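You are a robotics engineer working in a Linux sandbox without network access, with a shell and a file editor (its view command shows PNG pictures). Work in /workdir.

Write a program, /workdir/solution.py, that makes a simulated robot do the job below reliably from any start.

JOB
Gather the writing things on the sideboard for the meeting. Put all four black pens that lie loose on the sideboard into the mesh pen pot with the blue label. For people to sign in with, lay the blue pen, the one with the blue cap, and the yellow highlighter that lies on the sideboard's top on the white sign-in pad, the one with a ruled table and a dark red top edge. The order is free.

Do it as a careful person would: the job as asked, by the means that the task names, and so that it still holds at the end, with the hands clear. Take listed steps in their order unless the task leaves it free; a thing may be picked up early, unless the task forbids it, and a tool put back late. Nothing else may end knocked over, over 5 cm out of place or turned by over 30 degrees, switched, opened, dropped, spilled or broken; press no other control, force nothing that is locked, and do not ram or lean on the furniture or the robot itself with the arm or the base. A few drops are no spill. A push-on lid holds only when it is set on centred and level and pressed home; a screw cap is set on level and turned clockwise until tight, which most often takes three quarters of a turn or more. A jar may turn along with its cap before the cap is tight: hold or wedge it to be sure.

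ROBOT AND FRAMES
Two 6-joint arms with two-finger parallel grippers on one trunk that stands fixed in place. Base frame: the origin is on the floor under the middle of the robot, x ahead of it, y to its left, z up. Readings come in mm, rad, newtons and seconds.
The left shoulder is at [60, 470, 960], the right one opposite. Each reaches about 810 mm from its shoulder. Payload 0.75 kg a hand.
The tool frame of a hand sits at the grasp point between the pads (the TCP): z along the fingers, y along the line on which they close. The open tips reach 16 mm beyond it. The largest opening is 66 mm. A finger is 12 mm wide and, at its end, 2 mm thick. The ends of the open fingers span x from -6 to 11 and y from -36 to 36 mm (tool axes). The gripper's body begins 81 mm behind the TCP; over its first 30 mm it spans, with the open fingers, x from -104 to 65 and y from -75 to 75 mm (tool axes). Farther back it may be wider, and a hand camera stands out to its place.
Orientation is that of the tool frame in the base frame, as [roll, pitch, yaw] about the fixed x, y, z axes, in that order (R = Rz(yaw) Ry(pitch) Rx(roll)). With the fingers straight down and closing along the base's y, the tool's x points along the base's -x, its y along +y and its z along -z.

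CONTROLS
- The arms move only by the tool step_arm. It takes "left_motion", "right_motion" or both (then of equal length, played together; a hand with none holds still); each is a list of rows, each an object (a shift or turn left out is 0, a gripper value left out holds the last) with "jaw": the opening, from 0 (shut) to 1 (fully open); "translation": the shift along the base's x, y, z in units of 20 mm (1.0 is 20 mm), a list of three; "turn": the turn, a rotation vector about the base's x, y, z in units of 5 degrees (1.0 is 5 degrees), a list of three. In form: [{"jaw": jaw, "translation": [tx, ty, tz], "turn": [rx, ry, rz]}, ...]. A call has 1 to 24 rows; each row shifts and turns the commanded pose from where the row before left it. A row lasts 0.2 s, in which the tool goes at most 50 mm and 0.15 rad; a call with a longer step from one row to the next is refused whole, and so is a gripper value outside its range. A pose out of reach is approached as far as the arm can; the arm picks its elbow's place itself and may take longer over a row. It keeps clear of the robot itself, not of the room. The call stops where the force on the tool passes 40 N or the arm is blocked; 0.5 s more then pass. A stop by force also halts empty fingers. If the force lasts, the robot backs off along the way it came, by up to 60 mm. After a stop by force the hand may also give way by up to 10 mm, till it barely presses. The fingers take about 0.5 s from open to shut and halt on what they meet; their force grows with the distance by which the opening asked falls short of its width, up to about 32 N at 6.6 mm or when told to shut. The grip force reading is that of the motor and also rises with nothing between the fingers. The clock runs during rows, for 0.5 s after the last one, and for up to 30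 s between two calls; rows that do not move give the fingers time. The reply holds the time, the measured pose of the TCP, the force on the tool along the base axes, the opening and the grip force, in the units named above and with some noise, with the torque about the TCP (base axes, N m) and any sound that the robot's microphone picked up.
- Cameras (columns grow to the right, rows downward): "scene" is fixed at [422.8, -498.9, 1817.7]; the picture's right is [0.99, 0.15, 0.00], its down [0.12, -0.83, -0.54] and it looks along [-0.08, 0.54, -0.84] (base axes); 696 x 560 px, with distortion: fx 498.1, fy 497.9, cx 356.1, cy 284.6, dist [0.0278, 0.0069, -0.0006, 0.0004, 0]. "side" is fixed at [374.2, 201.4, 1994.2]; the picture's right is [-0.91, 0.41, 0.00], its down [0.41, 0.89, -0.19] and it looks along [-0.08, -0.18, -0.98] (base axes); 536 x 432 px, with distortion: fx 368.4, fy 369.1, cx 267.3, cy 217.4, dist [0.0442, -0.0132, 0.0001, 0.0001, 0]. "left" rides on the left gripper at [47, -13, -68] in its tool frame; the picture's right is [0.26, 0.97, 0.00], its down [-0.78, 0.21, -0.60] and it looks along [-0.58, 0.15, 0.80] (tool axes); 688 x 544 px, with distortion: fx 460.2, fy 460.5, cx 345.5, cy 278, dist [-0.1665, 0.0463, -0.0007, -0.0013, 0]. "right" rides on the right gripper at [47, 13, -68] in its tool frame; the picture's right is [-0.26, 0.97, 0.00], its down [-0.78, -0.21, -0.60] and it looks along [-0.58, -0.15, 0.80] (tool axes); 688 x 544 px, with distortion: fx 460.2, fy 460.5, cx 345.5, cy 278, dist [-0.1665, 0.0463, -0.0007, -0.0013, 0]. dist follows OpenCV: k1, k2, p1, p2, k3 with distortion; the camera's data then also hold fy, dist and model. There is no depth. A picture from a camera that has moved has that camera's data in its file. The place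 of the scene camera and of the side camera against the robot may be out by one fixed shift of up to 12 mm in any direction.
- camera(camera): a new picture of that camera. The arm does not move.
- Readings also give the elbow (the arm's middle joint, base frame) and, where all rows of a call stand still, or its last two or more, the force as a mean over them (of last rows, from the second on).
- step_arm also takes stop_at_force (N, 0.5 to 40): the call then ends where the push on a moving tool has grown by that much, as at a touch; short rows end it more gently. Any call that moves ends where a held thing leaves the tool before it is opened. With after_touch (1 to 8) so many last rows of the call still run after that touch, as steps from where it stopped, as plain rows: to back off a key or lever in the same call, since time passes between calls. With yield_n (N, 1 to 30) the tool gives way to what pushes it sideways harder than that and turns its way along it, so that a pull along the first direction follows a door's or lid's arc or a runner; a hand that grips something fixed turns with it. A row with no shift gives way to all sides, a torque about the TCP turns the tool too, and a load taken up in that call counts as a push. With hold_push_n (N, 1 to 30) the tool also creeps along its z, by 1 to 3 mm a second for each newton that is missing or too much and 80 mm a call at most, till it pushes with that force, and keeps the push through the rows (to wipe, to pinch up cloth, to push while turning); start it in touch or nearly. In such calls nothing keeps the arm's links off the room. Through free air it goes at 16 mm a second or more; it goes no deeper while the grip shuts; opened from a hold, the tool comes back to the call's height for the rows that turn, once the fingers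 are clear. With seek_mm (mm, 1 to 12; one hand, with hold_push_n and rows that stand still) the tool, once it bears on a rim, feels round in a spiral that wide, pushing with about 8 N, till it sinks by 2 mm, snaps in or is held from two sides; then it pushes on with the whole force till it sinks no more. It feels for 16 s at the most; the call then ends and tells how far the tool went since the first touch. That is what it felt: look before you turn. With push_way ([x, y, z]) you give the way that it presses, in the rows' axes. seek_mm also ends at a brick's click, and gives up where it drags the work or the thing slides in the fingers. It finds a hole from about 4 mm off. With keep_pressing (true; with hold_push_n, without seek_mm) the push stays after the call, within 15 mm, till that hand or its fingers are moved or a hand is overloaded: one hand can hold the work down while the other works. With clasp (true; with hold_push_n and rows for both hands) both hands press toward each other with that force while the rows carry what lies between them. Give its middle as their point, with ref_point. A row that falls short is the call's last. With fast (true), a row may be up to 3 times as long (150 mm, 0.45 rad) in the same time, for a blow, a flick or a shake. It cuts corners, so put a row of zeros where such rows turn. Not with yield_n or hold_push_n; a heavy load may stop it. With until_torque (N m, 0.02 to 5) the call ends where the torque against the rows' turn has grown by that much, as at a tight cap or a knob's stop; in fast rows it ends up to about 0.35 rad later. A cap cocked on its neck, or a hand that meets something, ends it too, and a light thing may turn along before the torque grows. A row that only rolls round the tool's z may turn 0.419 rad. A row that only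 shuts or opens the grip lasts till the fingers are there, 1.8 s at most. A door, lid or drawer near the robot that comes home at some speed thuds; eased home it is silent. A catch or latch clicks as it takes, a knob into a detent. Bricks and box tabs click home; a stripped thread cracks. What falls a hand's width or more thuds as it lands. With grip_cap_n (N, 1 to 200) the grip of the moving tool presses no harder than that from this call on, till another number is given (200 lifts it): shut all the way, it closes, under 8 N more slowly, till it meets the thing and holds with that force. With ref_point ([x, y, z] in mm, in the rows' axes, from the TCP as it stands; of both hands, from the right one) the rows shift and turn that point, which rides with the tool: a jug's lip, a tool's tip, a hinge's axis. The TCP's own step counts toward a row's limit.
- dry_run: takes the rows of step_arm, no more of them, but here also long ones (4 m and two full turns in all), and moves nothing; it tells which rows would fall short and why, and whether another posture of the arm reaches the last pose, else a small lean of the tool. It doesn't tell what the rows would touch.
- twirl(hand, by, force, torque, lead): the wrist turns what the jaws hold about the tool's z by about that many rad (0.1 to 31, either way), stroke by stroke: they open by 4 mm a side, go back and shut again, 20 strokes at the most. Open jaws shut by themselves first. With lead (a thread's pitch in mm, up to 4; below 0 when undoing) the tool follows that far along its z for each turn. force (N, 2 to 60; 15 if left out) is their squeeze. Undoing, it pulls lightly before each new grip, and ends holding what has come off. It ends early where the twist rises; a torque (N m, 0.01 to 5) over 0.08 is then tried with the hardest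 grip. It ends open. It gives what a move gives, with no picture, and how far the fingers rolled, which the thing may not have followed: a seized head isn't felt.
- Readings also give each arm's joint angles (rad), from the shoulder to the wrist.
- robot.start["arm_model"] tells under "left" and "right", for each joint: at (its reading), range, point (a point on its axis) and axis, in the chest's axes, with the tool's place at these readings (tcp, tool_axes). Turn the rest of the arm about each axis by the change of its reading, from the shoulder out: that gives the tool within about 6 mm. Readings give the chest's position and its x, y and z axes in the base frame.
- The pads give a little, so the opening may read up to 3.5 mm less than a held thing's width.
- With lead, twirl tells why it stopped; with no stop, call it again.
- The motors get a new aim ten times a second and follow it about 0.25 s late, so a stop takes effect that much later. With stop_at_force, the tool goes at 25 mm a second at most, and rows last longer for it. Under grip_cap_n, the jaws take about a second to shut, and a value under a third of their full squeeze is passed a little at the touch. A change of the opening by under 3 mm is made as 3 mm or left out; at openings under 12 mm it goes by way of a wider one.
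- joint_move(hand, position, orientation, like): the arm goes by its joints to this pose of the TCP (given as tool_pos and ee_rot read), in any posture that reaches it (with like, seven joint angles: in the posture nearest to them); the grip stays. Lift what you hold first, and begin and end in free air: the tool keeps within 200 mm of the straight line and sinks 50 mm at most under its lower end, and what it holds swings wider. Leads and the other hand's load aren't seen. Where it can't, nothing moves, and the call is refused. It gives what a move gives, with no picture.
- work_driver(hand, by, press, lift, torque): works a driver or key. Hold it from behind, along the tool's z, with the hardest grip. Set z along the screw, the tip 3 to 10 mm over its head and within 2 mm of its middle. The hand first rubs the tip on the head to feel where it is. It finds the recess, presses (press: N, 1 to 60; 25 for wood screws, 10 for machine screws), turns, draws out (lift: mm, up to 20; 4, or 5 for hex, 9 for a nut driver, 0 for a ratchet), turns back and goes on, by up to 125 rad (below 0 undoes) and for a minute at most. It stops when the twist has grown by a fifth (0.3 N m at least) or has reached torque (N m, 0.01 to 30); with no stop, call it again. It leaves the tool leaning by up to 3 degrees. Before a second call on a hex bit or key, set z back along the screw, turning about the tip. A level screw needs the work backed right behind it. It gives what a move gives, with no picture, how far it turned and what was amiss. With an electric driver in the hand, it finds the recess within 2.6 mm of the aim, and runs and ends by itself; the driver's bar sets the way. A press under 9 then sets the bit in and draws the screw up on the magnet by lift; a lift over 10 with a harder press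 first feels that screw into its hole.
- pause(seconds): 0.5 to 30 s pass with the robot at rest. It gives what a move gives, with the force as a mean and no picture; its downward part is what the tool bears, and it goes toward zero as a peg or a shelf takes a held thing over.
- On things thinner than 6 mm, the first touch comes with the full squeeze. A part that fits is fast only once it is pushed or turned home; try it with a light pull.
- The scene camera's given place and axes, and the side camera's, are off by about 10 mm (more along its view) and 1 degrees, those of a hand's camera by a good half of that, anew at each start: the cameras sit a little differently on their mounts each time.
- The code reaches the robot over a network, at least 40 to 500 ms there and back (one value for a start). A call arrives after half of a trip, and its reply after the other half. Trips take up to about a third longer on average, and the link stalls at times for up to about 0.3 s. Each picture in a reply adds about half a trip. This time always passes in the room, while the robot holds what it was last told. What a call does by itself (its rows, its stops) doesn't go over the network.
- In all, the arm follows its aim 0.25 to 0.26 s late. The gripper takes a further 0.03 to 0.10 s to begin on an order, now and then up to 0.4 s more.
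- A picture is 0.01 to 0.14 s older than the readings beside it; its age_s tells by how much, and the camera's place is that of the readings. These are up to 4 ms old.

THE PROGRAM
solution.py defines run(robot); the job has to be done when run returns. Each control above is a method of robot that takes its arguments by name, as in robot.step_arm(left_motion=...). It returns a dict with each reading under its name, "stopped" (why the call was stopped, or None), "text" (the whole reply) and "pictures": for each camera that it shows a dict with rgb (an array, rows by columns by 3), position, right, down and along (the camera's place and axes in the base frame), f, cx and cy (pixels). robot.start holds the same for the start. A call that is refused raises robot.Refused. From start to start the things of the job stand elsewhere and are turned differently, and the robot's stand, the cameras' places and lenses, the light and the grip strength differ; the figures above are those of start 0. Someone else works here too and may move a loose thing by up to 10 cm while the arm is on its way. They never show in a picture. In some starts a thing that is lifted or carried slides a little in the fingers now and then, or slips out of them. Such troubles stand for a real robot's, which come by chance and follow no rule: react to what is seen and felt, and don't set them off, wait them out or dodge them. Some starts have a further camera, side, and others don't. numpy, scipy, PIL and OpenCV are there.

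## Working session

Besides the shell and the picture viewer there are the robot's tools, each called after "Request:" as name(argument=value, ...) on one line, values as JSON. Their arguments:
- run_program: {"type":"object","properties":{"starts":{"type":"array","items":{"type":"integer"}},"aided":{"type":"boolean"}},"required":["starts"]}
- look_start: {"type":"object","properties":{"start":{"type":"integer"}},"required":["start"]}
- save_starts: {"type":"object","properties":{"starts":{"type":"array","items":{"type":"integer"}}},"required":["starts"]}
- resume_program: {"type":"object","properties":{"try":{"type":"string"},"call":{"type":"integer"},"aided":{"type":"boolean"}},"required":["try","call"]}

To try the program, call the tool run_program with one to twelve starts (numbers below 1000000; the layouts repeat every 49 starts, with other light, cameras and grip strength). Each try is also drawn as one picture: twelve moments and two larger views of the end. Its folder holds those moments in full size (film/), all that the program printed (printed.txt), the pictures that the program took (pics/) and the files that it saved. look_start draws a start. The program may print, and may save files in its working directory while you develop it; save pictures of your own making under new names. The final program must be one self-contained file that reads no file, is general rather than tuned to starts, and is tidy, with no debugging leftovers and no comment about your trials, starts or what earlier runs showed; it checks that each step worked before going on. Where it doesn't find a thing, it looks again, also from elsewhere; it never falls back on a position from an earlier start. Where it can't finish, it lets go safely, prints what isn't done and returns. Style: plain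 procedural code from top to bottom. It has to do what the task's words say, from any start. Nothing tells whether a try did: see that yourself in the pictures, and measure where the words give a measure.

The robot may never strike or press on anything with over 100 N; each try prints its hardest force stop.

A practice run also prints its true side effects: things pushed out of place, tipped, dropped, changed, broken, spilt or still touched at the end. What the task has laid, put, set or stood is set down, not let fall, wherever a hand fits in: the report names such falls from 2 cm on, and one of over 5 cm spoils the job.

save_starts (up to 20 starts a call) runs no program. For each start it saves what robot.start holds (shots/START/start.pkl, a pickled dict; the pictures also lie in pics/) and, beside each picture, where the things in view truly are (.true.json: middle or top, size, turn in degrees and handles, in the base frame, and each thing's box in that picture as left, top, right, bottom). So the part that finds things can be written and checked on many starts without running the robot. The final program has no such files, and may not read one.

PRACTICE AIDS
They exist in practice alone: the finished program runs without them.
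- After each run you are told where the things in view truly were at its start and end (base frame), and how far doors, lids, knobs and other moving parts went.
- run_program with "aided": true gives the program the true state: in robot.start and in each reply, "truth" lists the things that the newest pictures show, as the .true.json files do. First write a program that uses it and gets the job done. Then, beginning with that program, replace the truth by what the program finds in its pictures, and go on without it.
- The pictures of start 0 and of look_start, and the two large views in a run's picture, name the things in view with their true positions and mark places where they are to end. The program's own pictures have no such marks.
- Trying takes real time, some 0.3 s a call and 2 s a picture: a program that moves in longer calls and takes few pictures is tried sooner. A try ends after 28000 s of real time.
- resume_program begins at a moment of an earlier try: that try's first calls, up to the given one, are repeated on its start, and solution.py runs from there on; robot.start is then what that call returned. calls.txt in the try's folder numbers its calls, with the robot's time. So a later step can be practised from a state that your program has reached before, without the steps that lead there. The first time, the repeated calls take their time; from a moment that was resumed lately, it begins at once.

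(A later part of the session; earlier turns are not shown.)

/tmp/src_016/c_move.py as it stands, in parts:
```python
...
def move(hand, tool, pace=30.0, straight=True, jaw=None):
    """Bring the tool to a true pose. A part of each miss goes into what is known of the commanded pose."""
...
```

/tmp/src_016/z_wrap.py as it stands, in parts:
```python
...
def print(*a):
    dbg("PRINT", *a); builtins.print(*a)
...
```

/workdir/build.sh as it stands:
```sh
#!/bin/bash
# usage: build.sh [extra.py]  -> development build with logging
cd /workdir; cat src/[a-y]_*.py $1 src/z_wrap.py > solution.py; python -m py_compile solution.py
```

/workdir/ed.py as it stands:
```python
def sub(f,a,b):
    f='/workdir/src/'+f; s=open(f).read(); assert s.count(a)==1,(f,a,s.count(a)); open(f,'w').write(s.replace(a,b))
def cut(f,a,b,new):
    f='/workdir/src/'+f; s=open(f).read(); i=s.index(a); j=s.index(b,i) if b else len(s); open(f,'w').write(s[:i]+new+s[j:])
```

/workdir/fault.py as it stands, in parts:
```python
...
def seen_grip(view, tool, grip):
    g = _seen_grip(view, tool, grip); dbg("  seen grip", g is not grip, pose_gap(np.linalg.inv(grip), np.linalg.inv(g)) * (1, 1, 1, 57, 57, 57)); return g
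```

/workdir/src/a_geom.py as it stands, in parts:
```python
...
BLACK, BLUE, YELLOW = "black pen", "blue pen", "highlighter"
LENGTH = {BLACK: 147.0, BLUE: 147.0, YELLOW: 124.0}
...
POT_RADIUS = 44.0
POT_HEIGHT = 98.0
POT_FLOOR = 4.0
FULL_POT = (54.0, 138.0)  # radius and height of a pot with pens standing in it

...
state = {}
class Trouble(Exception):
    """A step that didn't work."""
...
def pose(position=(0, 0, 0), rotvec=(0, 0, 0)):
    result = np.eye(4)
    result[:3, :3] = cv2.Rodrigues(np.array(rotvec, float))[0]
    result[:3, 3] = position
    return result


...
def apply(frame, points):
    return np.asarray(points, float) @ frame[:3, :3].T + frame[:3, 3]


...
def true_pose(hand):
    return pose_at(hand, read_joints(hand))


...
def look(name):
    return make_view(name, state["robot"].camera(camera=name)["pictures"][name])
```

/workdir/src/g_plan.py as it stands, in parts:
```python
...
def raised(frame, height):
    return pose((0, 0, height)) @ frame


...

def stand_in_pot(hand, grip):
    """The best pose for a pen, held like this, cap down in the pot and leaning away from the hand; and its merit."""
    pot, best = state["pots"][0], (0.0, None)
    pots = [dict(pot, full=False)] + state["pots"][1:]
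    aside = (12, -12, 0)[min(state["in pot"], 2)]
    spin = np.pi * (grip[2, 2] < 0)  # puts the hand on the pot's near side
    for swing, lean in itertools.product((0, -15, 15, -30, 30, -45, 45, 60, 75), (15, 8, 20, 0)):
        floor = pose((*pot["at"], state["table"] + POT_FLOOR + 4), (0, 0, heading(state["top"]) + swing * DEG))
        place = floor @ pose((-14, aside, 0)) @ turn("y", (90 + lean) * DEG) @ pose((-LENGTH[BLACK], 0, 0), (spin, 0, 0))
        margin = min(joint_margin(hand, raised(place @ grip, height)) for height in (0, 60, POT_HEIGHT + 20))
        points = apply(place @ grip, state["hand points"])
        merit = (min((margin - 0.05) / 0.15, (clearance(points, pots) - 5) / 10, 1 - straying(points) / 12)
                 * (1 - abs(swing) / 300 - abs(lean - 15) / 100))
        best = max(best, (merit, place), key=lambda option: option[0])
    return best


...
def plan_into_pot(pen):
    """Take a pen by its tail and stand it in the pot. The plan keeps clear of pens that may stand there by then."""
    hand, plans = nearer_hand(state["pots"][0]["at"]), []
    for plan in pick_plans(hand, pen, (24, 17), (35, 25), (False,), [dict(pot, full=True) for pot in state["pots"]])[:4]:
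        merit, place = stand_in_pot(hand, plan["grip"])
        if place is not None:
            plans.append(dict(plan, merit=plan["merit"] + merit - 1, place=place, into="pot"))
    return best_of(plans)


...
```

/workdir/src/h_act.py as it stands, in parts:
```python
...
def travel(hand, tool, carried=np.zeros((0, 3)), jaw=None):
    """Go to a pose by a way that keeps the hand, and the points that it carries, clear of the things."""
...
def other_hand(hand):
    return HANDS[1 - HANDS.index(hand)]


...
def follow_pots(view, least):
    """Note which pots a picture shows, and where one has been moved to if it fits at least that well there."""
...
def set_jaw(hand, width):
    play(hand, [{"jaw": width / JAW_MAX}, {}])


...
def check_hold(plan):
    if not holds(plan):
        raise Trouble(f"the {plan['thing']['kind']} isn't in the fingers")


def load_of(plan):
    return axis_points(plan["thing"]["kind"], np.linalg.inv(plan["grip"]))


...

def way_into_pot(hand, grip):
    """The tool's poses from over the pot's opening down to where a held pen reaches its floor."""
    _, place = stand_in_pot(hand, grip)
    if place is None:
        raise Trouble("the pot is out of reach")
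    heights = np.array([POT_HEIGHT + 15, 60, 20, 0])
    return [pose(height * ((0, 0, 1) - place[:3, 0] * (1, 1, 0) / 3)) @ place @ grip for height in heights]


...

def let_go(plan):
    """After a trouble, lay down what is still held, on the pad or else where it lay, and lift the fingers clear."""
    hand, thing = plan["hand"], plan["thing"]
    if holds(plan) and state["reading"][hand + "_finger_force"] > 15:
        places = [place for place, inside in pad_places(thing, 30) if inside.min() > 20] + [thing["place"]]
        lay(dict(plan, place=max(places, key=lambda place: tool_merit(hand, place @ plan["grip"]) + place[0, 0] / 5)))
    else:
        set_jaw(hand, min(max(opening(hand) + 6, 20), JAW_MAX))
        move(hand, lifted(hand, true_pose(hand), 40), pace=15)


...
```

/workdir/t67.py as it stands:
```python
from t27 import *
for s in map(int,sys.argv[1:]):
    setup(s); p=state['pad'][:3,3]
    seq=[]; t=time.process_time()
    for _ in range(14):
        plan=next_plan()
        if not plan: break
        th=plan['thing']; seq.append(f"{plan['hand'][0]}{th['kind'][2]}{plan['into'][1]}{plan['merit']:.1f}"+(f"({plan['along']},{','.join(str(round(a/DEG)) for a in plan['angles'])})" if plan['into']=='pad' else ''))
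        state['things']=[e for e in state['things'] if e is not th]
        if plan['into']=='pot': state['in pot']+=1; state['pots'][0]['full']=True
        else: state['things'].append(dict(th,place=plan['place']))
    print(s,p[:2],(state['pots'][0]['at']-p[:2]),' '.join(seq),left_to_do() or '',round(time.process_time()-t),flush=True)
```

```bash
cd /workdir; python - <<'E'
from ed import *
sub('a_geom.py','''FULL_POT =''','''POT_SPOTS = (12, -12, 21, -21, 0)  # how far beside the pot's middle one pen after the other is stood
FULL_POT =''')
sub('g_plan.py','''def stand_in_pot(hand, grip):''','''def stand_in_pot(hand, grip, spot):''')
sub('g_plan.py','''    aside = (12, -12, 0)[min(state["in pot"], 2)]
''','''    aside = POT_SPOTS[spot % len(POT_SPOTS)]
''')
sub('g_plan.py','''stand_in_pot(hand, plan["grip"])''','''stand_in_pot(hand, plan["grip"], state["in pot"])''')
cut('h_act.py','def way_into_pot(','def let_go(','''def way_into_pot(hand, grip, spot):
    """The tool's poses from over the pot's opening down to where a held pen reaches its floor."""
    _, place = stand_in_pot(hand, grip, spot)
    if place is None:
        raise Trouble("the pot is out of reach")
    slant = np.r_[(state["pots"][0]["at"] - apply(place, (LENGTH[BLACK], 0, 0))[:2]) / 170, 1]
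    return [pose(height * slant) @ place @ grip for height in (POT_HEIGHT + 15, 60, 35, 17, 0)]


def sink(hand, way):
    """Go down by these poses unless something holds the hand up. Returns the height that is left."""
    for tool in way:
        move(hand, tool, pace=15)
        if true_pose(hand)[2, 3] > tool[2, 3] + 7:
            break
    return true_pose(hand)[2, 3] - way[-1][2, 3]


def pen_end(hand, grip):
    return apply(true_pose(hand) @ np.linalg.inv(grip), (LENGTH[BLACK], 0, 0))


def insert(plan):
    """Stand a held pen in the pot, at another spot if it lands on the pens that are there.

    The other hand's camera checks the pen and the pot before the pen goes in and before it is let go.
    """
    hand, grip, pot, blocked = plan["hand"], plan["grip"], state["pots"][0], 0
    for _ in range(7):
        aimed_at, (over, *down) = pot["at"], way_into_pot(hand, grip, state["in pot"] + blocked)
        travel(hand, over, load_of(dict(plan, grip=grip)))
        check_hold(plan)
        view = look(other_hand(hand))
        follow_pots(view, 0.55)
        seen = seen_grip(view, true_pose(hand), grip)
        if np.linalg.norm(pen_end(hand, seen) - pen_end(hand, grip)) > 9:
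            grip = seen
        elif pot["seen"] and pot["at"] is aimed_at:
            height = sink(hand, down)
            follow_pots(look(other_hand(hand)), 0.55)
            if height > 12 + 5 * blocked:
                blocked += 1
            elif pot["seen"] and np.linalg.norm(pen_end(hand, grip)[:2] - pot["at"]) < POT_RADIUS:
                set_jaw(hand, 30)
                state["in pot"] += 1
                pot["full"] = True
                move(hand, raised(true_pose(hand), 30) @ pose((0, 0, -30)), pace=15)
                return
            move(hand, over, pace=15)
    state["pot found"] = pot["seen"]
    raise Trouble("the pen couldn't be lined up with the pot")


''')
E
python - <<'E'
import re,glob,numpy as np
a=[]
for f in sorted(glob.glob('/workdir/runs/01[3-9]*/out.txt')):
    lines=open(f).read().split('\n')
    for i,l in enumerate(lines):
        if re.search(r"jaw right 30 ",l):
            mv=[x for x in lines[i-14:i] if 'move right' in x][-3:]
            a.append([float(re.search(r"err \[(.*?)\]",m)[1].split()[2]) for m in mv])
a=np.array(a); print(np.sort(a,0)[[0,1,2,len(a)//2,-8,-7,-6,-5,-4,-3,-2,-1]].T)
E
(python t67.py 0 1 2 4 5 8 12 16 > /tmp/a.txt &  python t67.py 18 24 29 34 36 37 38 > /tmp/b.txt; wait); cat /tmp/a.txt /tmp/b.txt
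```

```text
[[-2.5 -2.1 -2.1  0.2  1.4  1.4  1.5  1.6  1.7  1.8  1.8  2.1]
 [-3.  -2.8 -2.5 -0.3  4.4  5.   5.5  5.5  5.7  5.7  5.7  6. ]
 [-2.7 -2.7 -2.6 -0.5  0.7  0.8  0.9  0.9  1.   2.5 21.1 22.8]]
0 [510. -21.] [ -98. -301.] raa0.4(70,0,0,-13) raa0.1(95,180,-8,7) rao1.0 rao0.9 rao0.9 rao0.8 lga0.8(62,0,30,0) lua0.6(70,180,38,0)  5
1 [560. -71.] [ -96. -290.] raa0.3(95,180,0,0) raa0.1(99,180,-8,7) rao1.0 rao1.0 rao0.8 rao0.8 lga0.5(62,0,38,7) rua0.7(70,180,45,0)  5
2 [560. -71.] [-113. -332.] rao0.8 rao0.9 rao0.7 rao0.5 lga0.5(62,0,38,7) rua0.7(70,180,45,0)  3
4 [ 610. -121.] [-106. -306.] raa0.5(70,0,0,-7) raa0.3(86,0,15,-13) rao0.9 rao0.9 rao0.8 rao0.8 lga-1.1(66,0,45,0) rua0.6(70,180,38,0)  10
5 [ 510. -121.] [-110. -291.] raa0.5(86,0,8,-7) raa0.4(70,180,0,7) rao1.0 rao0.9 rao0.6 rao0.6 lga0.6(66,0,45,0) rua0.7(70,180,15,0)  5
8 [560. -71.] [-114. -289.] raa0.6(86,0,8,-7) raa0.3(95,0,15,-7) rao1.0 rao1.0 rao0.6 rao0.6 lga0.5(62,0,38,7) rua0.7(70,180,45,0)  5
12 [510. -71.] [-104. -335.] rao0.8 rao0.9 rao0.7 rao0.5 lga0.6(62,0,38,0) rua0.7(70,180,38,0)  2
16 [ 510. -121.] [-110. -277.] raa0.7(70,0,0,0) raa0.6(86,0,0,-7) raa0.3(70,180,8,0) raa0.3(70,180,8,7) rao1.0 rao1.0 rao1.0 rao0.9 lga0.6(66,0,45,0) rua0.7(70,180,15,0)  12
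18 [510. -21.] [-107. -333.] rao0.8 rao0.9 rao0.7 rao0.6 lga0.8(62,0,30,0) lua0.6(70,180,38,0)  2
24 [560. -71.] [ -96. -289.] raa0.3(95,180,0,0) raa0.1(99,180,-8,7) rao1.0 rao1.0 rao0.8 rao0.8 lga0.5(62,0,38,7) rua0.7(70,180,45,0)  5
29 [560. -71.] [-106. -284.] raa0.3(86,180,0,0) raa0.2(99,180,-15,7) rao1.0 rao1.0 rao0.6 rao0.5 lga0.5(62,0,38,7) rua0.7(70,180,45,0)  5
34 [ 510. -121.] [-100. -279.] raa0.4(70,180,15,0) raa0.3(70,180,15,7) rao1.0 rao1.0 rao0.5 rao0.4 lga0.6(66,0,45,0) rua0.7(70,180,15,0)  6
36 [510. -21.] [ -98. -332.] rao0.8 rao0.9 rao0.7 rao0.5 lga0.8(62,0,30,0) lua0.6(70,180,38,0)  2
37 [560. -71.] [-103. -277.] raa0.2(86,180,8,0) raa0.1(30,0,38,-13) raa-0.2(99,0,15,-7) rao1.0 rao1.0 rao1.0 rao0.4 lga0.5(62,0,38,7) rua0.7(70,180,45,0)  8
38 [560. -21.] [-107. -288.] raa0.2(99,180,-8,0) raa-0.3(95,0,15,0) rao1.0 rao1.0 rao0.6 rao0.6 lga0.7(62,0,30,0) lua0.6(70,180,45,0)  5
```

```bash
cd /workdir; ./build.sh
```

```text
(no output)
```

Request:
run_program(starts=[108,87,65,50,78,135,122], aided=true)

```text
start 108: the program ran to its end; ended at 364 s after 207 calls; force stops 0; side effects: none; picture: runs/018_start108/film.png
truly, at the start (base frame, mm): gel pen middle [580.0, -326.0, 905.0], turned 88.0 degrees; blue-labelled pen pot middle [505.0, -446.0, 949.0], turned 99.0 degrees; gel pen middle [569.0, -311.0, 905.0], turned 90.0 degrees; gel pen middle [549.0, -287.0, 905.0], turned 90.0 degrees; gel pen middle [563.0, -275.0, 905.0], turned 91.0 degrees; gel pen middle [497.0, -3.0, 905.0], turned -90.0 degrees; sign-in pad middle [610.0, -121.0, 904.0], turned -90.0 degrees; highlighter middle [491.0, 297.0, 908.0], turned -90.0 degrees; highlighter cap middle [443.0, 297.0, 909.0], turned -90.0 degrees; start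 key middle [612.0, 501.0, 919.0], slid to -0.0 (shut 0.0, open 2.0); second key middle [612.0, 520.0, 919.0], slid to -0.0 (shut 0.0, open 2.0); minute key middle [612.0, 538.0, 919.0], slid to -0.0 (shut 0.0, open 2.0); digital timer middle [620.0, 520.0, 909.0], turned -90.0 degrees; left drawer middle [543.0, 484.0, 788.0], slid to 36.0 (shut 0.0, open 230.0)
truly, at the end (base frame, mm): gel pen middle [518.0, -452.0, 970.0], turned -102.0 degrees; blue-labelled pen pot middle [505.0, -446.0, 949.0], turned 99.0 degrees; gel pen middle [504.0, -468.0, 972.0], turned -153.0 degrees; gel pen middle [526.0, -445.0, 972.0], turned -115.0 degrees; gel pen middle [518.0, -471.0, 977.0], turned -5.0 degrees; gel pen middle [614.0, -168.0, 913.0], turned -90.0 degrees; sign-in pad middle [611.0, -120.0, 904.0], turned -90.0 degrees; highlighter middle [529.0, -87.0, 916.0], turned -134.0 degrees; pen cap middle [478.0, -444.0, 921.0], turned -153.0 degrees; pen cap middle [490.0, -426.0, 921.0], turned -102.0 degrees; pen cap middle [495.0, -459.0, 921.0], turned -5.0 degrees; pen cap middle [500.0, -420.0, 921.0], turned -115.0 degrees; printed paper slip middle [517.0, -608.0, 881.0], its own corners [[500.0, -583.0, 880.0], [500.0, -633.0, 880.0], [534.0, -633.0, 880.0], [534.0, -583.0, 880.0]], 100% lying open
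truly, parts that move: start key slides from 0 (shut) to 2 (open) mm: -0 at the start, -0 to -0 on the way, -0 at the end; second key slides from 0 (shut) to 2 (open) mm: -0 at the start, -0 to -0 on the way, -0 at the end; minute key slides from 0 (shut) to 2 (open) mm: -0 at the start, -0 to -0 on the way, -0 at the end; left drawer slides from 0 (shut) to 230 (open) mm: 36 at the start, 36 to 36 on the way, 36 at the end; middle drawer slides from 0 (shut) to 230 (open) mm: 0 at the start, 0 to 0 on the way, 0 at the end
The job is done.

start 87: the program ran to its end; ended at 469 s after 230 calls; force stops 0; side effects: none; picture: runs/018_start87/film.png
truly, at the start (base frame, mm): gel pen middle [530.0, -226.0, 905.0], turned 88.0 degrees; blue-labelled pen pot middle [453.0, -309.0, 949.0], turned -139.0 degrees; gel pen middle [519.0, -211.0, 905.0], turned 90.0 degrees; gel pen middle [499.0, -187.0, 905.0], turned 90.0 degrees; gel pen middle [513.0, -175.0, 905.0], turned 91.0 degrees; gel pen middle [447.0, 97.0, 905.0], turned -90.0 degrees; sign-in pad middle [560.0, -21.0, 904.0], turned -90.0 degrees; highlighter middle [441.0, 397.0, 908.0], turned -90.0 degrees; highlighter cap middle [393.0, 397.0, 909.0], turned -90.0 degrees; start key middle [562.0, 601.0, 919.0], slid to -0.0 (shut 0.0, open 2.0); second key middle [562.0, 620.0, 919.0], slid to -0.0 (shut 0.0, open 2.0); pen cap middle [561.0, -187.0, 906.0], turned 90.0 degrees; minute key middle [562.0, 639.0, 919.0], slid to -0.0 (shut 0.0, open 2.0); digital timer middle [570.0, 620.0, 909.0], turned -90.0 degrees; pen cap middle [575.0, -174.0, 906.0], turned 91.0 degrees; guest sign middle [627.0, -351.0, 1029.0], turned -90.0 degrees
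truly, at the end (base frame, mm): gel pen middle [465.0, -332.0, 974.0], turned -77.0 degrees; blue-labelled pen pot middle [453.0, -309.0, 949.0], turned -139.0 degrees; gel pen middle [466.0, -311.0, 969.0], turned 0.0 degrees; gel pen middle [455.0, -322.0, 974.0], turned -161.0 degrees; gel pen middle [476.0, -304.0, 974.0], turned -93.0 degrees; gel pen middle [540.0, -39.0, 913.0], turned -120.0 degrees; sign-in pad middle [561.0, -20.0, 904.0], turned -90.0 degrees; highlighter middle [538.0, 10.0, 916.0], turned -119.0 degrees; pen cap middle [433.0, -329.0, 921.0], turned -77.0 degrees; pen cap middle [427.0, -305.0, 921.0], turned -161.0 degrees; pen cap middle [433.0, -294.0, 920.0], turned 0.0 degrees; pen cap middle [448.0, -289.0, 921.0], turned -93.0 degrees; printed paper slip middle [467.0, -508.0, 881.0], its own corners [[450.0, -483.0, 880.0], [450.0, -533.0, 880.0], [484.0, -533.0, 880.0], [484.0, -483.0, 880.0]], 100% lying open
truly, parts that move: start key slides from 0 (shut) to 2 (open) mm: -0 at the start, -0 to -0 on the way, -0 at the end; second key slides from 0 (shut) to 2 (open) mm: -0 at the start, -0 to -0 on the way, -0 at the end; minute key slides from 0 (shut) to 2 (open) mm: -0 at the start, -0 to -0 on the way, -0 at the end; middle drawer slides from 0 (shut) to 230 (open) mm: 0 at the start, 0 to 0 on the way, 0 at the end
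The job is done.

start 65: the program ran to its end; ended at 533 s after 309 calls; force stops 0; side effects: none; picture: runs/018_start65/film.png
truly, at the start (base frame, mm): gel pen middle [480.0, -326.0, 905.0], turned 88.0 degrees; blue-labelled pen pot middle [400.0, -398.0, 949.0], turned -95.0 degrees; gel pen middle [469.0, -311.0, 905.0], turned 90.0 degrees; gel pen middle [449.0, -287.0, 905.0], turned 90.0 degrees; gel pen middle [463.0, -275.0, 905.0], turned 91.0 degrees; gel pen middle [397.0, -3.0, 905.0], turned -90.0 degrees; sign-in pad middle [510.0, -121.0, 904.0], turned -90.0 degrees; highlighter middle [391.0, 297.0, 908.0], turned -90.0 degrees; highlighter cap middle [343.0, 297.0, 909.0], turned -90.0 degrees; start key middle [512.0, 501.0, 919.0], slid to -0.0 (shut 0.0, open 2.0); second key middle [512.0, 520.0, 919.0], slid to -0.0 (shut 0.0, open 2.0); minute key middle [512.0, 538.0, 919.0], slid to -0.0 (shut 0.0, open 2.0); digital timer middle [520.0, 520.0, 909.0], turned -90.0 degrees; pen cap middle [334.0, -3.0, 906.0], turned -90.0 degrees; pen cap middle [511.0, -287.0, 906.0], turned 90.0 degrees; pen cap middle [614.0, -250.0, 1015.0], turned -92.0 degrees
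truly, at the end (base frame, mm): gel pen middle [407.0, -424.0, 975.0], turned -102.0 degrees; blue-labelled pen pot middle [400.0, -398.0, 949.0], turned -95.0 degrees; gel pen middle [419.0, -417.0, 977.0], turned -43.0 degrees; gel pen middle [413.0, -402.0, 969.0], turned 126.0 degrees; gel pen middle [420.0, -393.0, 973.0], turned -99.0 degrees; gel pen middle [490.0, -182.0, 913.0], turned -90.0 degrees; sign-in pad middle [512.0, -118.0, 904.0], turned -90.0 degrees; highlighter middle [498.0, -121.0, 916.0], turned -133.0 degrees; pen cap middle [377.0, -416.0, 921.0], turned -102.0 degrees; pen cap middle [380.0, -385.0, 920.0], turned 126.0 degrees; pen cap middle [393.0, -411.0, 921.0], turned -43.0 degrees; pen cap middle [390.0, -377.0, 921.0], turned -99.0 degrees; guest sign middle [577.0, -451.0, 1029.0], turned -90.0 degrees; chair sign middle [577.0, -451.0, 1014.0], turned -90.0 degrees; observer sign middle [577.0, -451.0, 998.0], turned -90.0 degrees; start key middle [512.0, 501.0, 919.0], slid to -0.0 (shut 0.0, open 2.0)
truly, parts that move: start key slides from 0 (shut) to 2 (open) mm: -0 at the start, -0 to -0 on the way, -0 at the end; second key slides from 0 (shut) to 2 (open) mm: -0 at the start, -0 to -0 on the way, -0 at the end; minute key slides from 0 (shut) to 2 (open) mm: -0 at the start, -0 to -0 on the way, -0 at the end; left drawer slides from 0 (shut) to 230 (open) mm: 36 at the start, 36 to 36 on the way, 36 at the end; middle drawer slides from 0 (shut) to 230 (open) mm: 0 at the start, 0 to 0 on the way, 0 at the end
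Trying again, as the blue pen isn't in the fingers.
Trying again, as the blue pen isn't in the fingers.
The job is done.

start 50: the program ran to its end; ended at 399 s after 231 calls; force stops 0; side effects: none; picture: runs/018_start50/film.png
truly, at the start (base frame, mm): gel pen middle [530.0, -276.0, 905.0], turned 88.0 degrees; blue-labelled pen pot middle [464.0, -361.0, 949.0], turned 98.0 degrees; gel pen middle [519.0, -261.0, 905.0], turned 90.0 degrees; gel pen middle [499.0, -237.0, 905.0], turned 90.0 degrees; gel pen middle [513.0, -225.0, 905.0], turned 91.0 degrees; gel pen middle [447.0, 47.0, 905.0], turned -90.0 degrees; sign-in pad middle [560.0, -71.0, 904.0], turned -90.0 degrees; highlighter middle [441.0, 347.0, 908.0], turned -90.0 degrees; highlighter cap middle [393.0, 347.0, 909.0], turned -90.0 degrees; start key middle [562.0, 551.0, 919.0], slid to -0.0 (shut 0.0, open 2.0); second key middle [562.0, 570.0, 919.0], slid to -0.0 (shut 0.0, open 2.0); minute key middle [562.0, 589.0, 919.0], slid to -0.0 (shut 0.0, open 2.0); pen cap middle [384.0, 47.0, 906.0], turned -90.0 degrees; pen cap middle [561.0, -237.0, 906.0], turned 90.0 degrees; digital timer middle [570.0, 570.0, 909.0], turned -90.0 degrees; pen cap middle [575.0, -224.0, 906.0], turned 91.0 degrees
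truly, at the end (base frame, mm): gel pen middle [483.0, -379.0, 977.0], turned -89.0 degrees; blue-labelled pen pot middle [464.0, -361.0, 949.0], turned 98.0 degrees; gel pen middle [477.0, -363.0, 969.0], turned 5.0 degrees; gel pen middle [470.0, -381.0, 972.0], turned -140.0 degrees; gel pen middle [482.0, -354.0, 971.0], turned -78.0 degrees; gel pen middle [565.0, -106.0, 913.0], turned -90.0 degrees; sign-in pad middle [561.0, -71.0, 904.0], turned -90.0 degrees; highlighter middle [516.0, -33.0, 916.0], turned -119.0 degrees; pen cap middle [438.0, -366.0, 921.0], turned -140.0 degrees; pen cap middle [442.0, -350.0, 920.0], turned 5.0 degrees; pen cap middle [456.0, -372.0, 921.0], turned -89.0 degrees; pen cap middle [448.0, -340.0, 921.0], turned -78.0 degrees; printed paper slip middle [467.0, -558.0, 881.0], its own corners [[450.0, -533.0, 880.0], [450.0, -583.0, 880.0], [484.0, -583.0, 880.0], [484.0, -533.0, 880.0]], 100% lying open; guest sign middle [627.0, -401.0, 1029.0], turned -90.0 degrees; chair sign middle [627.0, -401.0, 1014.0], turned -90.0 degrees; observer sign middle [627.0, -401.0, 998.0], turned -90.0 degrees
truly, parts that move: start key slides from 0 (shut) to 2 (open) mm: -0 at the start, -0 to -0 on the way, -0 at the end; second key slides from 0 (shut) to 2 (open) mm: -0 at the start, -0 to -0 on the way, -0 at the end; minute key slides from 0 (shut) to 2 (open) mm: -0 at the start, -0 to -0 on the way, -0 at the end; left drawer slides from 0 (shut) to 230 (open) mm: 36 at the start, 36 to 36 on the way, 36 at the end; middle drawer slides from 0 (shut) to 230 (open) mm: 0 at the start, 0 to 0 on the way, 0 at the end
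The job is done.

start 78: the program ran to its end; ended at 451 s after 249 calls; force stops 0; side effects: none; picture: runs/018_start78/film.png
truly, at the start (base frame, mm): gel pen middle [530.0, -276.0, 905.0], turned 88.0 degrees; blue-labelled pen pot middle [454.0, -355.0, 949.0], turned 110.0 degrees; gel pen middle [519.0, -261.0, 905.0], turned 90.0 degrees; gel pen middle [499.0, -237.0, 905.0], turned 90.0 degrees; gel pen middle [513.0, -225.0, 905.0], turned 91.0 degrees; gel pen middle [447.0, 47.0, 905.0], turned -90.0 degrees; sign-in pad middle [560.0, -71.0, 904.0], turned -90.0 degrees; highlighter middle [441.0, 347.0, 908.0], turned -90.0 degrees; highlighter cap middle [393.0, 347.0, 909.0], turned -90.0 degrees; start key middle [562.0, 551.0, 919.0], slid to -0.0 (shut 0.0, open 2.0); second key middle [562.0, 570.0, 919.0], slid to -0.0 (shut 0.0, open 2.0); minute key middle [562.0, 588.0, 919.0], slid to -0.0 (shut 0.0, open 2.0); digital timer middle [570.0, 570.0, 909.0], turned -90.0 degrees; pen cap middle [561.0, -237.0, 906.0], turned 90.0 degrees; pen cap middle [384.0, 47.0, 906.0], turned -90.0 degrees; pen cap middle [575.0, -224.0, 906.0], turned 91.0 degrees
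truly, at the end (base frame, mm): gel pen middle [471.0, -347.0, 971.0], turned -31.0 degrees; blue-labelled pen pot middle [454.0, -355.0, 949.0], turned 111.0 degrees; gel pen middle [467.0, -379.0, 975.0], turned 65.0 degrees; gel pen middle [467.0, -358.0, 969.0], turned -160.0 degrees; gel pen middle [463.0, -368.0, 973.0], turned -154.0 degrees; gel pen middle [567.0, -131.0, 913.0], turned -89.0 degrees; sign-in pad middle [561.0, -69.0, 904.0], turned -90.0 degrees; highlighter middle [513.0, -49.0, 916.0], turned -135.0 degrees; pen cap middle [430.0, -366.0, 921.0], turned -154.0 degrees; pen cap middle [438.0, -378.0, 920.0], turned 65.0 degrees; pen cap middle [431.0, -346.0, 920.0], turned -160.0 degrees; pen cap middle [437.0, -336.0, 920.0], turned -31.0 degrees; printed paper slip middle [467.0, -558.0, 881.0], its own corners [[450.0, -533.0, 880.0], [450.0, -583.0, 880.0], [484.0, -583.0, 880.0], [484.0, -533.0, 880.0]], 100% lying open; guest sign middle [627.0, -401.0, 1029.0], turned -90.0 degrees
truly, parts that move: start key slides from 0 (shut) to 2 (open) mm: -0 at the start, -0 to -0 on the way, -0 at the end; second key slides from 0 (shut) to 2 (open) mm: -0 at the start, -0 to -0 on the way, -0 at the end; minute key slides from 0 (shut) to 2 (open) mm: -0 at the start, -0 to -0 on the way, -0 at the end; left drawer slides from 0 (shut) to 230 (open) mm: 36 at the start, 36 to 36 on the way, 36 at the end; middle drawer slides from 0 (shut) to 230 (open) mm: 0 at the start, 0 to 0 on the way, 0 at the end
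The job is done.

start 135: the program ran to its end; ended at 488 s after 269 calls; force stops 0; side effects: none; picture: runs/018_start135/film.png
truly, at the start (base frame, mm): gel pen middle [530.0, -276.0, 905.0], turned 88.0 degrees; blue-labelled pen pot middle [457.0, -348.0, 949.0], turned 12.0 degrees; gel pen middle [519.0, -261.0, 905.0], turned 90.0 degrees; gel pen middle [499.0, -237.0, 905.0], turned 90.0 degrees; gel pen middle [513.0, -225.0, 905.0], turned 91.0 degrees; gel pen middle [447.0, 47.0, 905.0], turned -90.0 degrees; sign-in pad middle [560.0, -71.0, 904.0], turned -90.0 degrees; highlighter middle [441.0, 347.0, 908.0], turned -90.0 degrees; highlighter cap middle [393.0, 347.0, 909.0], turned -90.0 degrees; start key middle [562.0, 551.0, 919.0], slid to -0.0 (shut 0.0, open 2.0); second key middle [562.0, 570.0, 919.0], slid to -0.0 (shut 0.0, open 2.0); minute key middle [562.0, 588.0, 919.0], slid to -0.0 (shut 0.0, open 2.0); digital timer middle [570.0, 570.0, 909.0], turned -90.0 degrees; pen cap middle [561.0, -237.0, 906.0], turned 90.0 degrees; pen cap middle [384.0, 47.0, 906.0], turned -90.0 degrees; pen cap middle [575.0, -224.0, 906.0], turned 91.0 degrees
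truly, at the end (base frame, mm): gel pen middle [466.0, -361.0, 976.0], turned -74.0 degrees; blue-labelled pen pot middle [457.0, -348.0, 949.0], turned 12.0 degrees; gel pen middle [477.0, -368.0, 978.0], turned -57.0 degrees; gel pen middle [471.0, -350.0, 970.0], turned -87.0 degrees; gel pen middle [477.0, -342.0, 972.0], turned -100.0 degrees; gel pen middle [565.0, -105.0, 913.0], turned -90.0 degrees; sign-in pad middle [561.0, -69.0, 904.0], turned -90.0 degrees; highlighter middle [513.0, -36.0, 916.0], turned -119.0 degrees; pen cap middle [436.0, -366.0, 921.0], turned -74.0 degrees; pen cap middle [437.0, -332.0, 921.0], turned -87.0 degrees; pen cap middle [454.0, -361.0, 921.0], turned -57.0 degrees; pen cap middle [447.0, -323.0, 921.0], turned -100.0 degrees; printed paper slip middle [467.0, -558.0, 881.0], its own corners [[450.0, -533.0, 880.0], [450.0, -583.0, 880.0], [484.0, -583.0, 880.0], [484.0, -533.0, 880.0]], 100% lying open
truly, parts that move: start key slides from 0 (shut) to 2 (open) mm: -0 at the start, -0 to -0 on the way, -0 at the end; second key slides from 0 (shut) to 2 (open) mm: -0 at the start, -0 to -0 on the way, -0 at the end; minute key slides from 0 (shut) to 2 (open) mm: -0 at the start, -0 to -0 on the way, -0 at the end; left drawer slides from 0 (shut) to 230 (open) mm: 36 at the start, 36 to 36 on the way, 36 at the end; middle drawer slides from 0 (shut) to 230 (open) mm: 0 at the start, 0 to 0 on the way, 0 at the end
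The job is done.

start 122: the program ran to its end; ended at 418 s after 228 calls; force stops 0; side effects: none; picture: runs/018_start122/film.png
truly, at the start (base frame, mm): gel pen middle [530.0, -276.0, 905.0], turned 88.0 degrees; blue-labelled pen pot middle [464.0, -360.0, 949.0], turned -93.0 degrees; gel pen middle [519.0, -261.0, 905.0], turned 90.0 degrees; gel pen middle [499.0, -237.0, 905.0], turned 90.0 degrees; gel pen middle [513.0, -225.0, 905.0], turned 91.0 degrees; gel pen middle [447.0, 47.0, 905.0], turned -90.0 degrees; sign-in pad middle [560.0, -71.0, 904.0], turned -90.0 degrees; highlighter middle [441.0, 347.0, 908.0], turned -90.0 degrees; highlighter cap middle [393.0, 347.0, 909.0], turned -90.0 degrees; guest sign middle [627.0, -401.0, 1029.0], turned -90.0 degrees; start key middle [562.0, 551.0, 919.0], slid to -0.0 (shut 0.0, open 2.0); chair sign middle [627.0, -401.0, 1014.0], turned -90.0 degrees; pen cap middle [561.0, -237.0, 906.0], turned 90.0 degrees; second key middle [562.0, 570.0, 919.0], slid to -0.0 (shut 0.0, open 2.0); minute key middle [562.0, 588.0, 919.0], slid to -0.0 (shut 0.0, open 2.0); observer sign middle [627.0, -401.0, 998.0], turned -90.0 degrees
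truly, at the end (base frame, mm): gel pen middle [487.0, -371.0, 977.0], turned -81.0 degrees; blue-labelled pen pot middle [464.0, -360.0, 949.0], turned -93.0 degrees; gel pen middle [478.0, -357.0, 970.0], turned -65.0 degrees; gel pen middle [473.0, -375.0, 971.0], turned -138.0 degrees; gel pen middle [486.0, -348.0, 974.0], turned -98.0 degrees; gel pen middle [567.0, -130.0, 913.0], turned -90.0 degrees; sign-in pad middle [561.0, -70.0, 904.0], turned -90.0 degrees; highlighter middle [513.0, -51.0, 916.0], turned -135.0 degrees; pen cap middle [439.0, -362.0, 921.0], turned -138.0 degrees; pen cap middle [441.0, -350.0, 921.0], turned -65.0 degrees; pen cap middle [459.0, -369.0, 921.0], turned -81.0 degrees; pen cap middle [455.0, -338.0, 921.0], turned -98.0 degrees; printed paper slip middle [467.0, -558.0, 881.0], its own corners [[450.0, -533.0, 880.0], [450.0, -583.0, 880.0], [484.0, -583.0, 880.0], [484.0, -533.0, 880.0]], 100% lying open; guest sign middle [627.0, -401.0, 1029.0], turned -90.0 degrees; chair sign middle [627.0, -401.0, 1014.0], turned -90.0 degrees
truly, parts that move: start key slides from 0 (shut) to 2 (open) mm: -0 at the start, -0 to -0 on the way, -0 at the end; second key slides from 0 (shut) to 2 (open) mm: -0 at the start, -0 to -0 on the way, -0 at the end; minute key slides from 0 (shut) to 2 (open) mm: -0 at the start, -0 to -0 on the way, -0 at the end; left drawer slides from 0 (shut) to 230 (open) mm: 36 at the start, 36 to 36 on the way, 36 at the end; middle drawer slides from 0 (shut) to 230 (open) mm: 0 at the start, 0 to 0 on the way, 0 at the end
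The job is done.
```

```bash
cd /workdir && wc -l src/*.py && cat build.sh && grep -v "   pots\|   move\|   jaw" runs/018_start65/out.txt | head -120
```

```text
  269 src/a_geom.py
  146 src/b_pad.py
   78 src/c_move.py
   81 src/d_calib.py
  243 src/e_find.py
  194 src/g_plan.py
  300 src/h_act.py
  103 src/y_main.py
   74 src/z_wrap.py
 1488 total
#!/bin/bash
# usage: build.sh [extra.py]  -> development build with logging
cd /workdir; cat src/[a-y]_*.py $1 src/z_wrap.py > solution.py; python -m py_compile solution.py
[0 t0] true pad [510.0, -121.0, 904.0]
[0 t0]       TRUE gel pen [ -30 -205    5] y88 t90; blue-labelled  [-110 -277   49] y-95 t0; gel pen [ -41 -190    5] y90 t90; gel pen [ -61 -166    5] y90 t90; gel pen [ -47 -154    5] y91 t90; gel pen [-113  118    5] y-90 t90; sign-in pad [0 0 4] y-90 t0; highlighter [-119  418    8] y-90 t90; highlighter ca [-167  418    9] y-90 t90; digital timer [ 10 641   9] y-90 t0
[3 t0]       TRUE guest sign [  67 -330  129] y-90 t0; chair sign [  67 -330  114] y-90 t0
[17 t24] CALIBRATED left None 7 [ 0.   -0.    0.   -0.    0.03  0.   -5.72 -9.63  0.99  0.41  3.03  1.87 -1.6   5.97  7.61 -0.01 -0.   -0.  ]
[18 t24]       TRUE observer sign [  67 -330   98] y-90 t0; staff sign [  67 -330   83] y-90 t0; speaker sign [  67 -330   67] y-90 t0
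[19 t29]       TRUE gel pen [ 137 -133   63] y-92 t34
[21 t32]       TRUE black pen pot [ 143 -148   49] y-90 t0
[32 t51] CALIBRATED right None 7 [  0.02   0.    -0.    -0.07   0.03   0.    -8.08 -13.64   0.44  -0.24   2.37   1.14  -0.72   1.9   -9.65   0.     0.    -0.  ]
[35 t60] POTS [array([-110., -276.]), array([ 144., -148.])]
[37 t66]   notice left highl 1.00 [-118.1  422.6    8. ] -0 known 1
[39 t70]   notice left  known 1
[41 t74]   notice left  known 1
[44 t84]   notice right blue  1.02 [-110.7  117.5    4.7] 180 known 2
[46 t88]   notice right blue  1.00 [-111.3  117.5    4.7] -180 known 2
[48 t92]   notice right black 0.94 [ -40.1 -190.9    4.7] 0|black 0.92 [ -59.9 -167.     4.7] 1|black 0.87 [ -46.  -155.4    4.7] 0|black 0.63 [ -29.6 -205.7    4.7] -2 known 6
[48 t92] PLAN ('right', 'black 0.87 [ -46.  -155.4    4.7] 0', 'pad', 'black 0.87 [-31.5 -84.   12.7] 0', 0.61, 70, array([ 0.,  0., -7.]))
[51 t103]   notice right black 0.88 [ -40.2 -190.4    4.7] 0|black 0.86 [ -46.6 -154.7    4.7] 1|black 0.86 [ -60.3 -166.6    4.7] 1|black 0.48 [ -29.7 -204.9    4.7] -2 known 6
[54 t106]       TRUE minute taker s [  67 -330   51] y-90 t0
[57 t110]       TRUE gel pen [ -61 -175    5] y91 t90
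[59 t112]       TRUE gel pen [ -46 -154   28] y91 t89
[60 t114]       TRUE gel pen [ -46 -154   45] y91 t89
[61 t115]       TRUE gel pen [-34 -81  46] y90 t90
[62 t117]       TRUE gel pen [-34 -83  42] y90 t90
[63 t118]       TRUE gel pen [-33 -83  32] y90 t90
[64 t119]       TRUE gel pen [-34 -83  24] y90 t90
[65 t120]       TRUE gel pen [-33 -84  14] y90 t90
[69 t126]   notice right black 0.79 [-32.1 -84.5  12.7] 0 known 6
[69 t126] PLAN ('right', 'black 0.86 [ -60.3 -166.6    4.7] 1', 'pad', 'black 0.86 [-31.5 -60.   12.7] 0', 0.57, 86, array([ 0.,  0., -7.]))
[71 t132]   notice right black 0.90 [ -59.8 -176.8    4.7] 0|black 0.88 [ -40.3 -190.7    4.7] 1|black 0.50 [ -29.7 -205.3    4.7] -2 known 6
[79 t141]       TRUE gel pen [ -61 -175   30] y95 t90
[80 t143]       TRUE gel pen [ -61 -174   46] y95 t90
[81 t144]       TRUE gel pen [-32 -57  47] y95 t90
[82 t146]       TRUE gel pen [-32 -59  38] y95 t90
[83 t147]       TRUE gel pen [-33 -58  28] y93 t90
[84 t148]       TRUE gel pen [-32 -59  25] y96 t89
[85 t149]       TRUE gel pen [-34 -59  13] y92 t90
[89 t156]   notice right black 0.74 [-31.5 -83.7  12.7] 0|black 0.73 [-32.2 -61.3  12.7] -0 known 6
[89 t156] PLAN ('right', 'black 0.88 [ -40.3 -190.7    4.7] 1', 'pad', 'black 0.88 [-31.5 -36.   12.7] 0', 0.33, 70, array([180.,   8.,   0.]))
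[92 t166]   notice right black 0.88 [ -42.6 -191.8    4.7] 0|black 0.67 [ -32.1 -205.8    4.7] -2 known 6
[99 t174]       TRUE gel pen [ -41 -187    5] y90 t90
[100 t175]       TRUE gel pen [ -42 -186   29] y90 t90
[101 t177]       TRUE gel pen [ -42 -185   46] y90 t90
[102 t178]       TRUE gel pen [-32 -36  48] y90 t90
[103 t180]       TRUE gel pen [-32 -36  42] y90 t90
[104 t181]       TRUE gel pen [-31 -35  31] y90 t90
[105 t182]       TRUE gel pen [-30 -35  22] y90 t90
[106 t184]       TRUE gel pen [-30 -36  13] y90 t90
[110 t189]   notice right black 1.01 [-34.2 -83.7  12.7] -0|black 0.92 [-31.8 -35.5  12.7] 0|black 0.73 [-34.4 -60.5  12.7] -2 known 6
[110 t189] PLAN ('right', 'black 0.67 [ -32.1 -205.8    4.7] -2', 'pad', 'black 0.67 [-56.5 -12.   12.7] 0', 0.3, 70, array([180.,   8.,   7.]))
[112 t193]   notice right black 0.68 [ -32.  -207.6    4.7] -2 known 6
[120 t203]       TRUE gel pen [ -30 -205   28] y88 t90
[121 t205]       TRUE gel pen [ -30 -205   45] y88 t90
[122 t206]       TRUE gel pen [-56 -10  45] y90 t90
[123 t208]       TRUE gel pen [-57 -11  40] y90 t90
[124 t209]       TRUE gel pen [-57 -11  29] y90 t90
[125 t210]       TRUE gel pen [-57 -13  18] y90 t90
[126 t212]       TRUE gel pen [-56 -12  13] y90 t90
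[130 t218]   notice right black 0.89 [-35.1 -60.   12.7] 0|black 0.80 [-31.6 -34.   12.7] 0|black 0.74 [-58.3 -12.   12.7] 0 known 6
[130 t218] PLAN ('right', 'black 0.89 [-35.1 -60.   12.7] 0', 'pot', 'black 0.89 [-103.3 -264.    85.3] 180', 1.0, 24, array([ 0., 35.,  0.]))
[133 t226]   notice right black 0.95 [-28.8 -33.9  12.7] 0|black 0.92 [-32.6 -58.5  12.7] 0|black 0.88 [-31.4 -82.1  12.7] 0|black 0.59 [-54.5 -11.5  12.7] 0 known 6
[139 t233]       TRUE gel pen [-30 -33  13] y90 t90
[140 t234]       TRUE sign-in pad [1 3 4] y-90 t0
[142 t237]       TRUE gel pen [ -74 -225  175] y108 t153
[143 t243]       TRUE gel pen [ -93 -270  203] y129 t165
[145 t245]       TRUE gel pen [ -99 -268  148] y129 t165
[146 t247]       TRUE gel pen [ -99 -264  122] y129 t165
[147 t248]       TRUE gel pen [-101 -263  104] y129 t165
[148 t249]       TRUE gel pen [-103 -262   89] y129 t165
[150 t250]       TRUE gel pen [ -89 -282   74] y134 t149
[151 t254] PLAN ('right', 'black 0.95 [-28.8 -33.9  12.7] 0', 'pot', 'black 0.95 [-103.3 -288.    85.3] 180', 1.0, 24, array([ 0., 35.,  0.]))
[155 t263]   notice right black 0.93 [-31.7 -79.8  12.7] 1|black 0.89 [-28.3 -33.4  12.7] 0|black 0.60 [-54.2 -11.4  12.7] 0 known 5
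[163 t272]       TRUE gel pen [-28 -31  37] y89 t90
[164 t273]       TRUE gel pen [-28 -29 166] y89 t90
[165 t275]       TRUE gel pen [ -75 -226  229] y-116 t152
[166 t281]       TRUE gel pen [ -92 -276  238] y-91 t165
[167 t283]       TRUE gel pen [ -93 -276  199] y-91 t165
[169 t284]       TRUE gel pen [ -97 -283  146] y-91 t165
[170 t286]       TRUE gel pen [ -99 -284  123] y-91 t165
[171 t287]       TRUE gel pen [ -99 -286  106] y-91 t165
[172 t288]       TRUE gel pen [-102 -287   89] y-91 t165
[174 t290]       TRUE gel pen [ -91 -297   78] y-46 t156; gel pen [ -95 -278   70] y124 t143
[175 t293] PLAN ('right', 'black 0.93 [-31.7 -79.8  12.7] 1', 'pot', 'black 0.93 [-103.3 -255.    85.3] 180', 1.0, 24, array([ 0., 35.,  0.]))
[179 t302]   notice right black 1.00 [-30.8 -82.1  12.7] 0 known 4
[187 t310]       TRUE gel pen [-32 -83  37] y90 t90
[188 t312]       TRUE gel pen [-31 -83 163] y90 t90
[189 t314]       TRUE gel pen [ -79 -224  227] y-131 t153
[190 t320]       TRUE gel pen [ -93 -265  239] y-106 t165
[191 t322]       TRUE gel pen [ -94 -268  200] y-106 t165
[193 t323]       TRUE gel pen [ -96 -261  148] y-106 t166
[194 t325]       TRUE gel pen [ -98 -257  123] y-106 t165
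[195 t326]       TRUE gel pen [-100 -256  105] y-107 t165
[196 t327]       TRUE gel pen [-102 -254   89] y-107 t165
[198 t329]       TRUE gel pen [ -97 -281   69] y125 t143; gel pen [ -90 -273   73] y-99 t147
[199 t332] PLAN ('right', 'black 0.60 [-54.2 -11.4  12.7] 0', 'pot', 'black 0.60 [-109.  -298.    85.3] 165', 0.95, 24, array([ 0., 35.,  0.]))
[203 t340]   notice right black 0.67 [-54.3 -10.3  12.7] 0 known 3
[212 t351]       TRUE gel pen [-56 -10 164] y90 t90
[213 t353]       TRUE gel pen [ -83 -247  232] y-116 t159
[214 t358]       TRUE gel pen [ -95 -283  238] y-103 t165
[215 t360]       TRUE gel pen [ -95 -286  201] y-103 t165
[217 t361]       TRUE gel pen [-101 -292  150] y-103 t165
[218 t363]       TRUE gel pen [-104 -294  123] y-103 t165
[219 t364]       TRUE gel pen [-104 -294  106] y-103 t165
[220 t365]       TRUE gel pen [-107 -297   90] y-103 t165
[222 t366]       TRUE gel pen [-103 -303   75] y-102 t151
[223 t370] PLAN ('left', 'highl 1.00 [-118.1  422.6    8. ] -0', 'pad', 'highl 1.00 [-25.  24.  16.] -45', 0.59, 66, array([ 0., 45.,  0.]))
[227 t382]   notice left highl 1.00 [-120.2  423.2    8. ] 0 known 2
[232 t388]       TRUE eraser [ -66  521 -143] y-70 t0
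[234 t390]       TRUE highlighter [-117  416   33] y-90 t90; highlighter ca [-165  416   33] y-90 t90
[235 t392]       TRUE highlighter [-23  19  40] y-135 t90; highlighter ca [-57  54  41] y-135 t90
[236 t396]       TRUE highlighter [-24  19  28] y-135 t89; highlighter ca [-58  53  28] y-135 t89
[237 t397]       TRUE highlighter [-26  18  24] y-135 t90; highlighter ca [-60  51  25] y-135 t90
[238 t399]       TRUE highlighter [-27  17  16] y-135 t90; highlighter ca [-61  51  16] y-135 t90
[242 t406]   notice left highl 1.00 [-20.9  15.4  16. ] -45 known 2
[242 t406] PLAN ('right', 'blue  1.00 [-111.3  117.5    4.7] -180', 'pad', 'blue  1.00 [-45.4 -16.6  12.7] 135', 0.6, 70, array([180.,   8.,   0.]))
[245 t418]   notice right highl 1.00 [-34.1  28.5  16. ] -43|blue  1.00 [-111.   118.     4.7] 180 known 2
[251 t425]       TRUE gel pen [-113  121    5] y-90 t90; sign-in pad [1 7 4] y-91 t0
[253 t429] PRINT Trying again, as the blue pen isn't in the fingers.
[255 t431]   notice right blue  0.94 [-110.3  119.     4.7] 180 known 2
[255 t431] PLAN ('right', 'blue  0.94 [-110.3  119.     4.7] 180', 'pad', 'blue  0.94 [-18.5 -48.   12.7] -180', 0.67, 70, array([180.,  22.,   0.]))
[257 t436]   notice right highl 1.00 [-33.3  30.3  16. ] -42|blue  0.99 [-108.9  118.5    4.7] 179 known 2
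```

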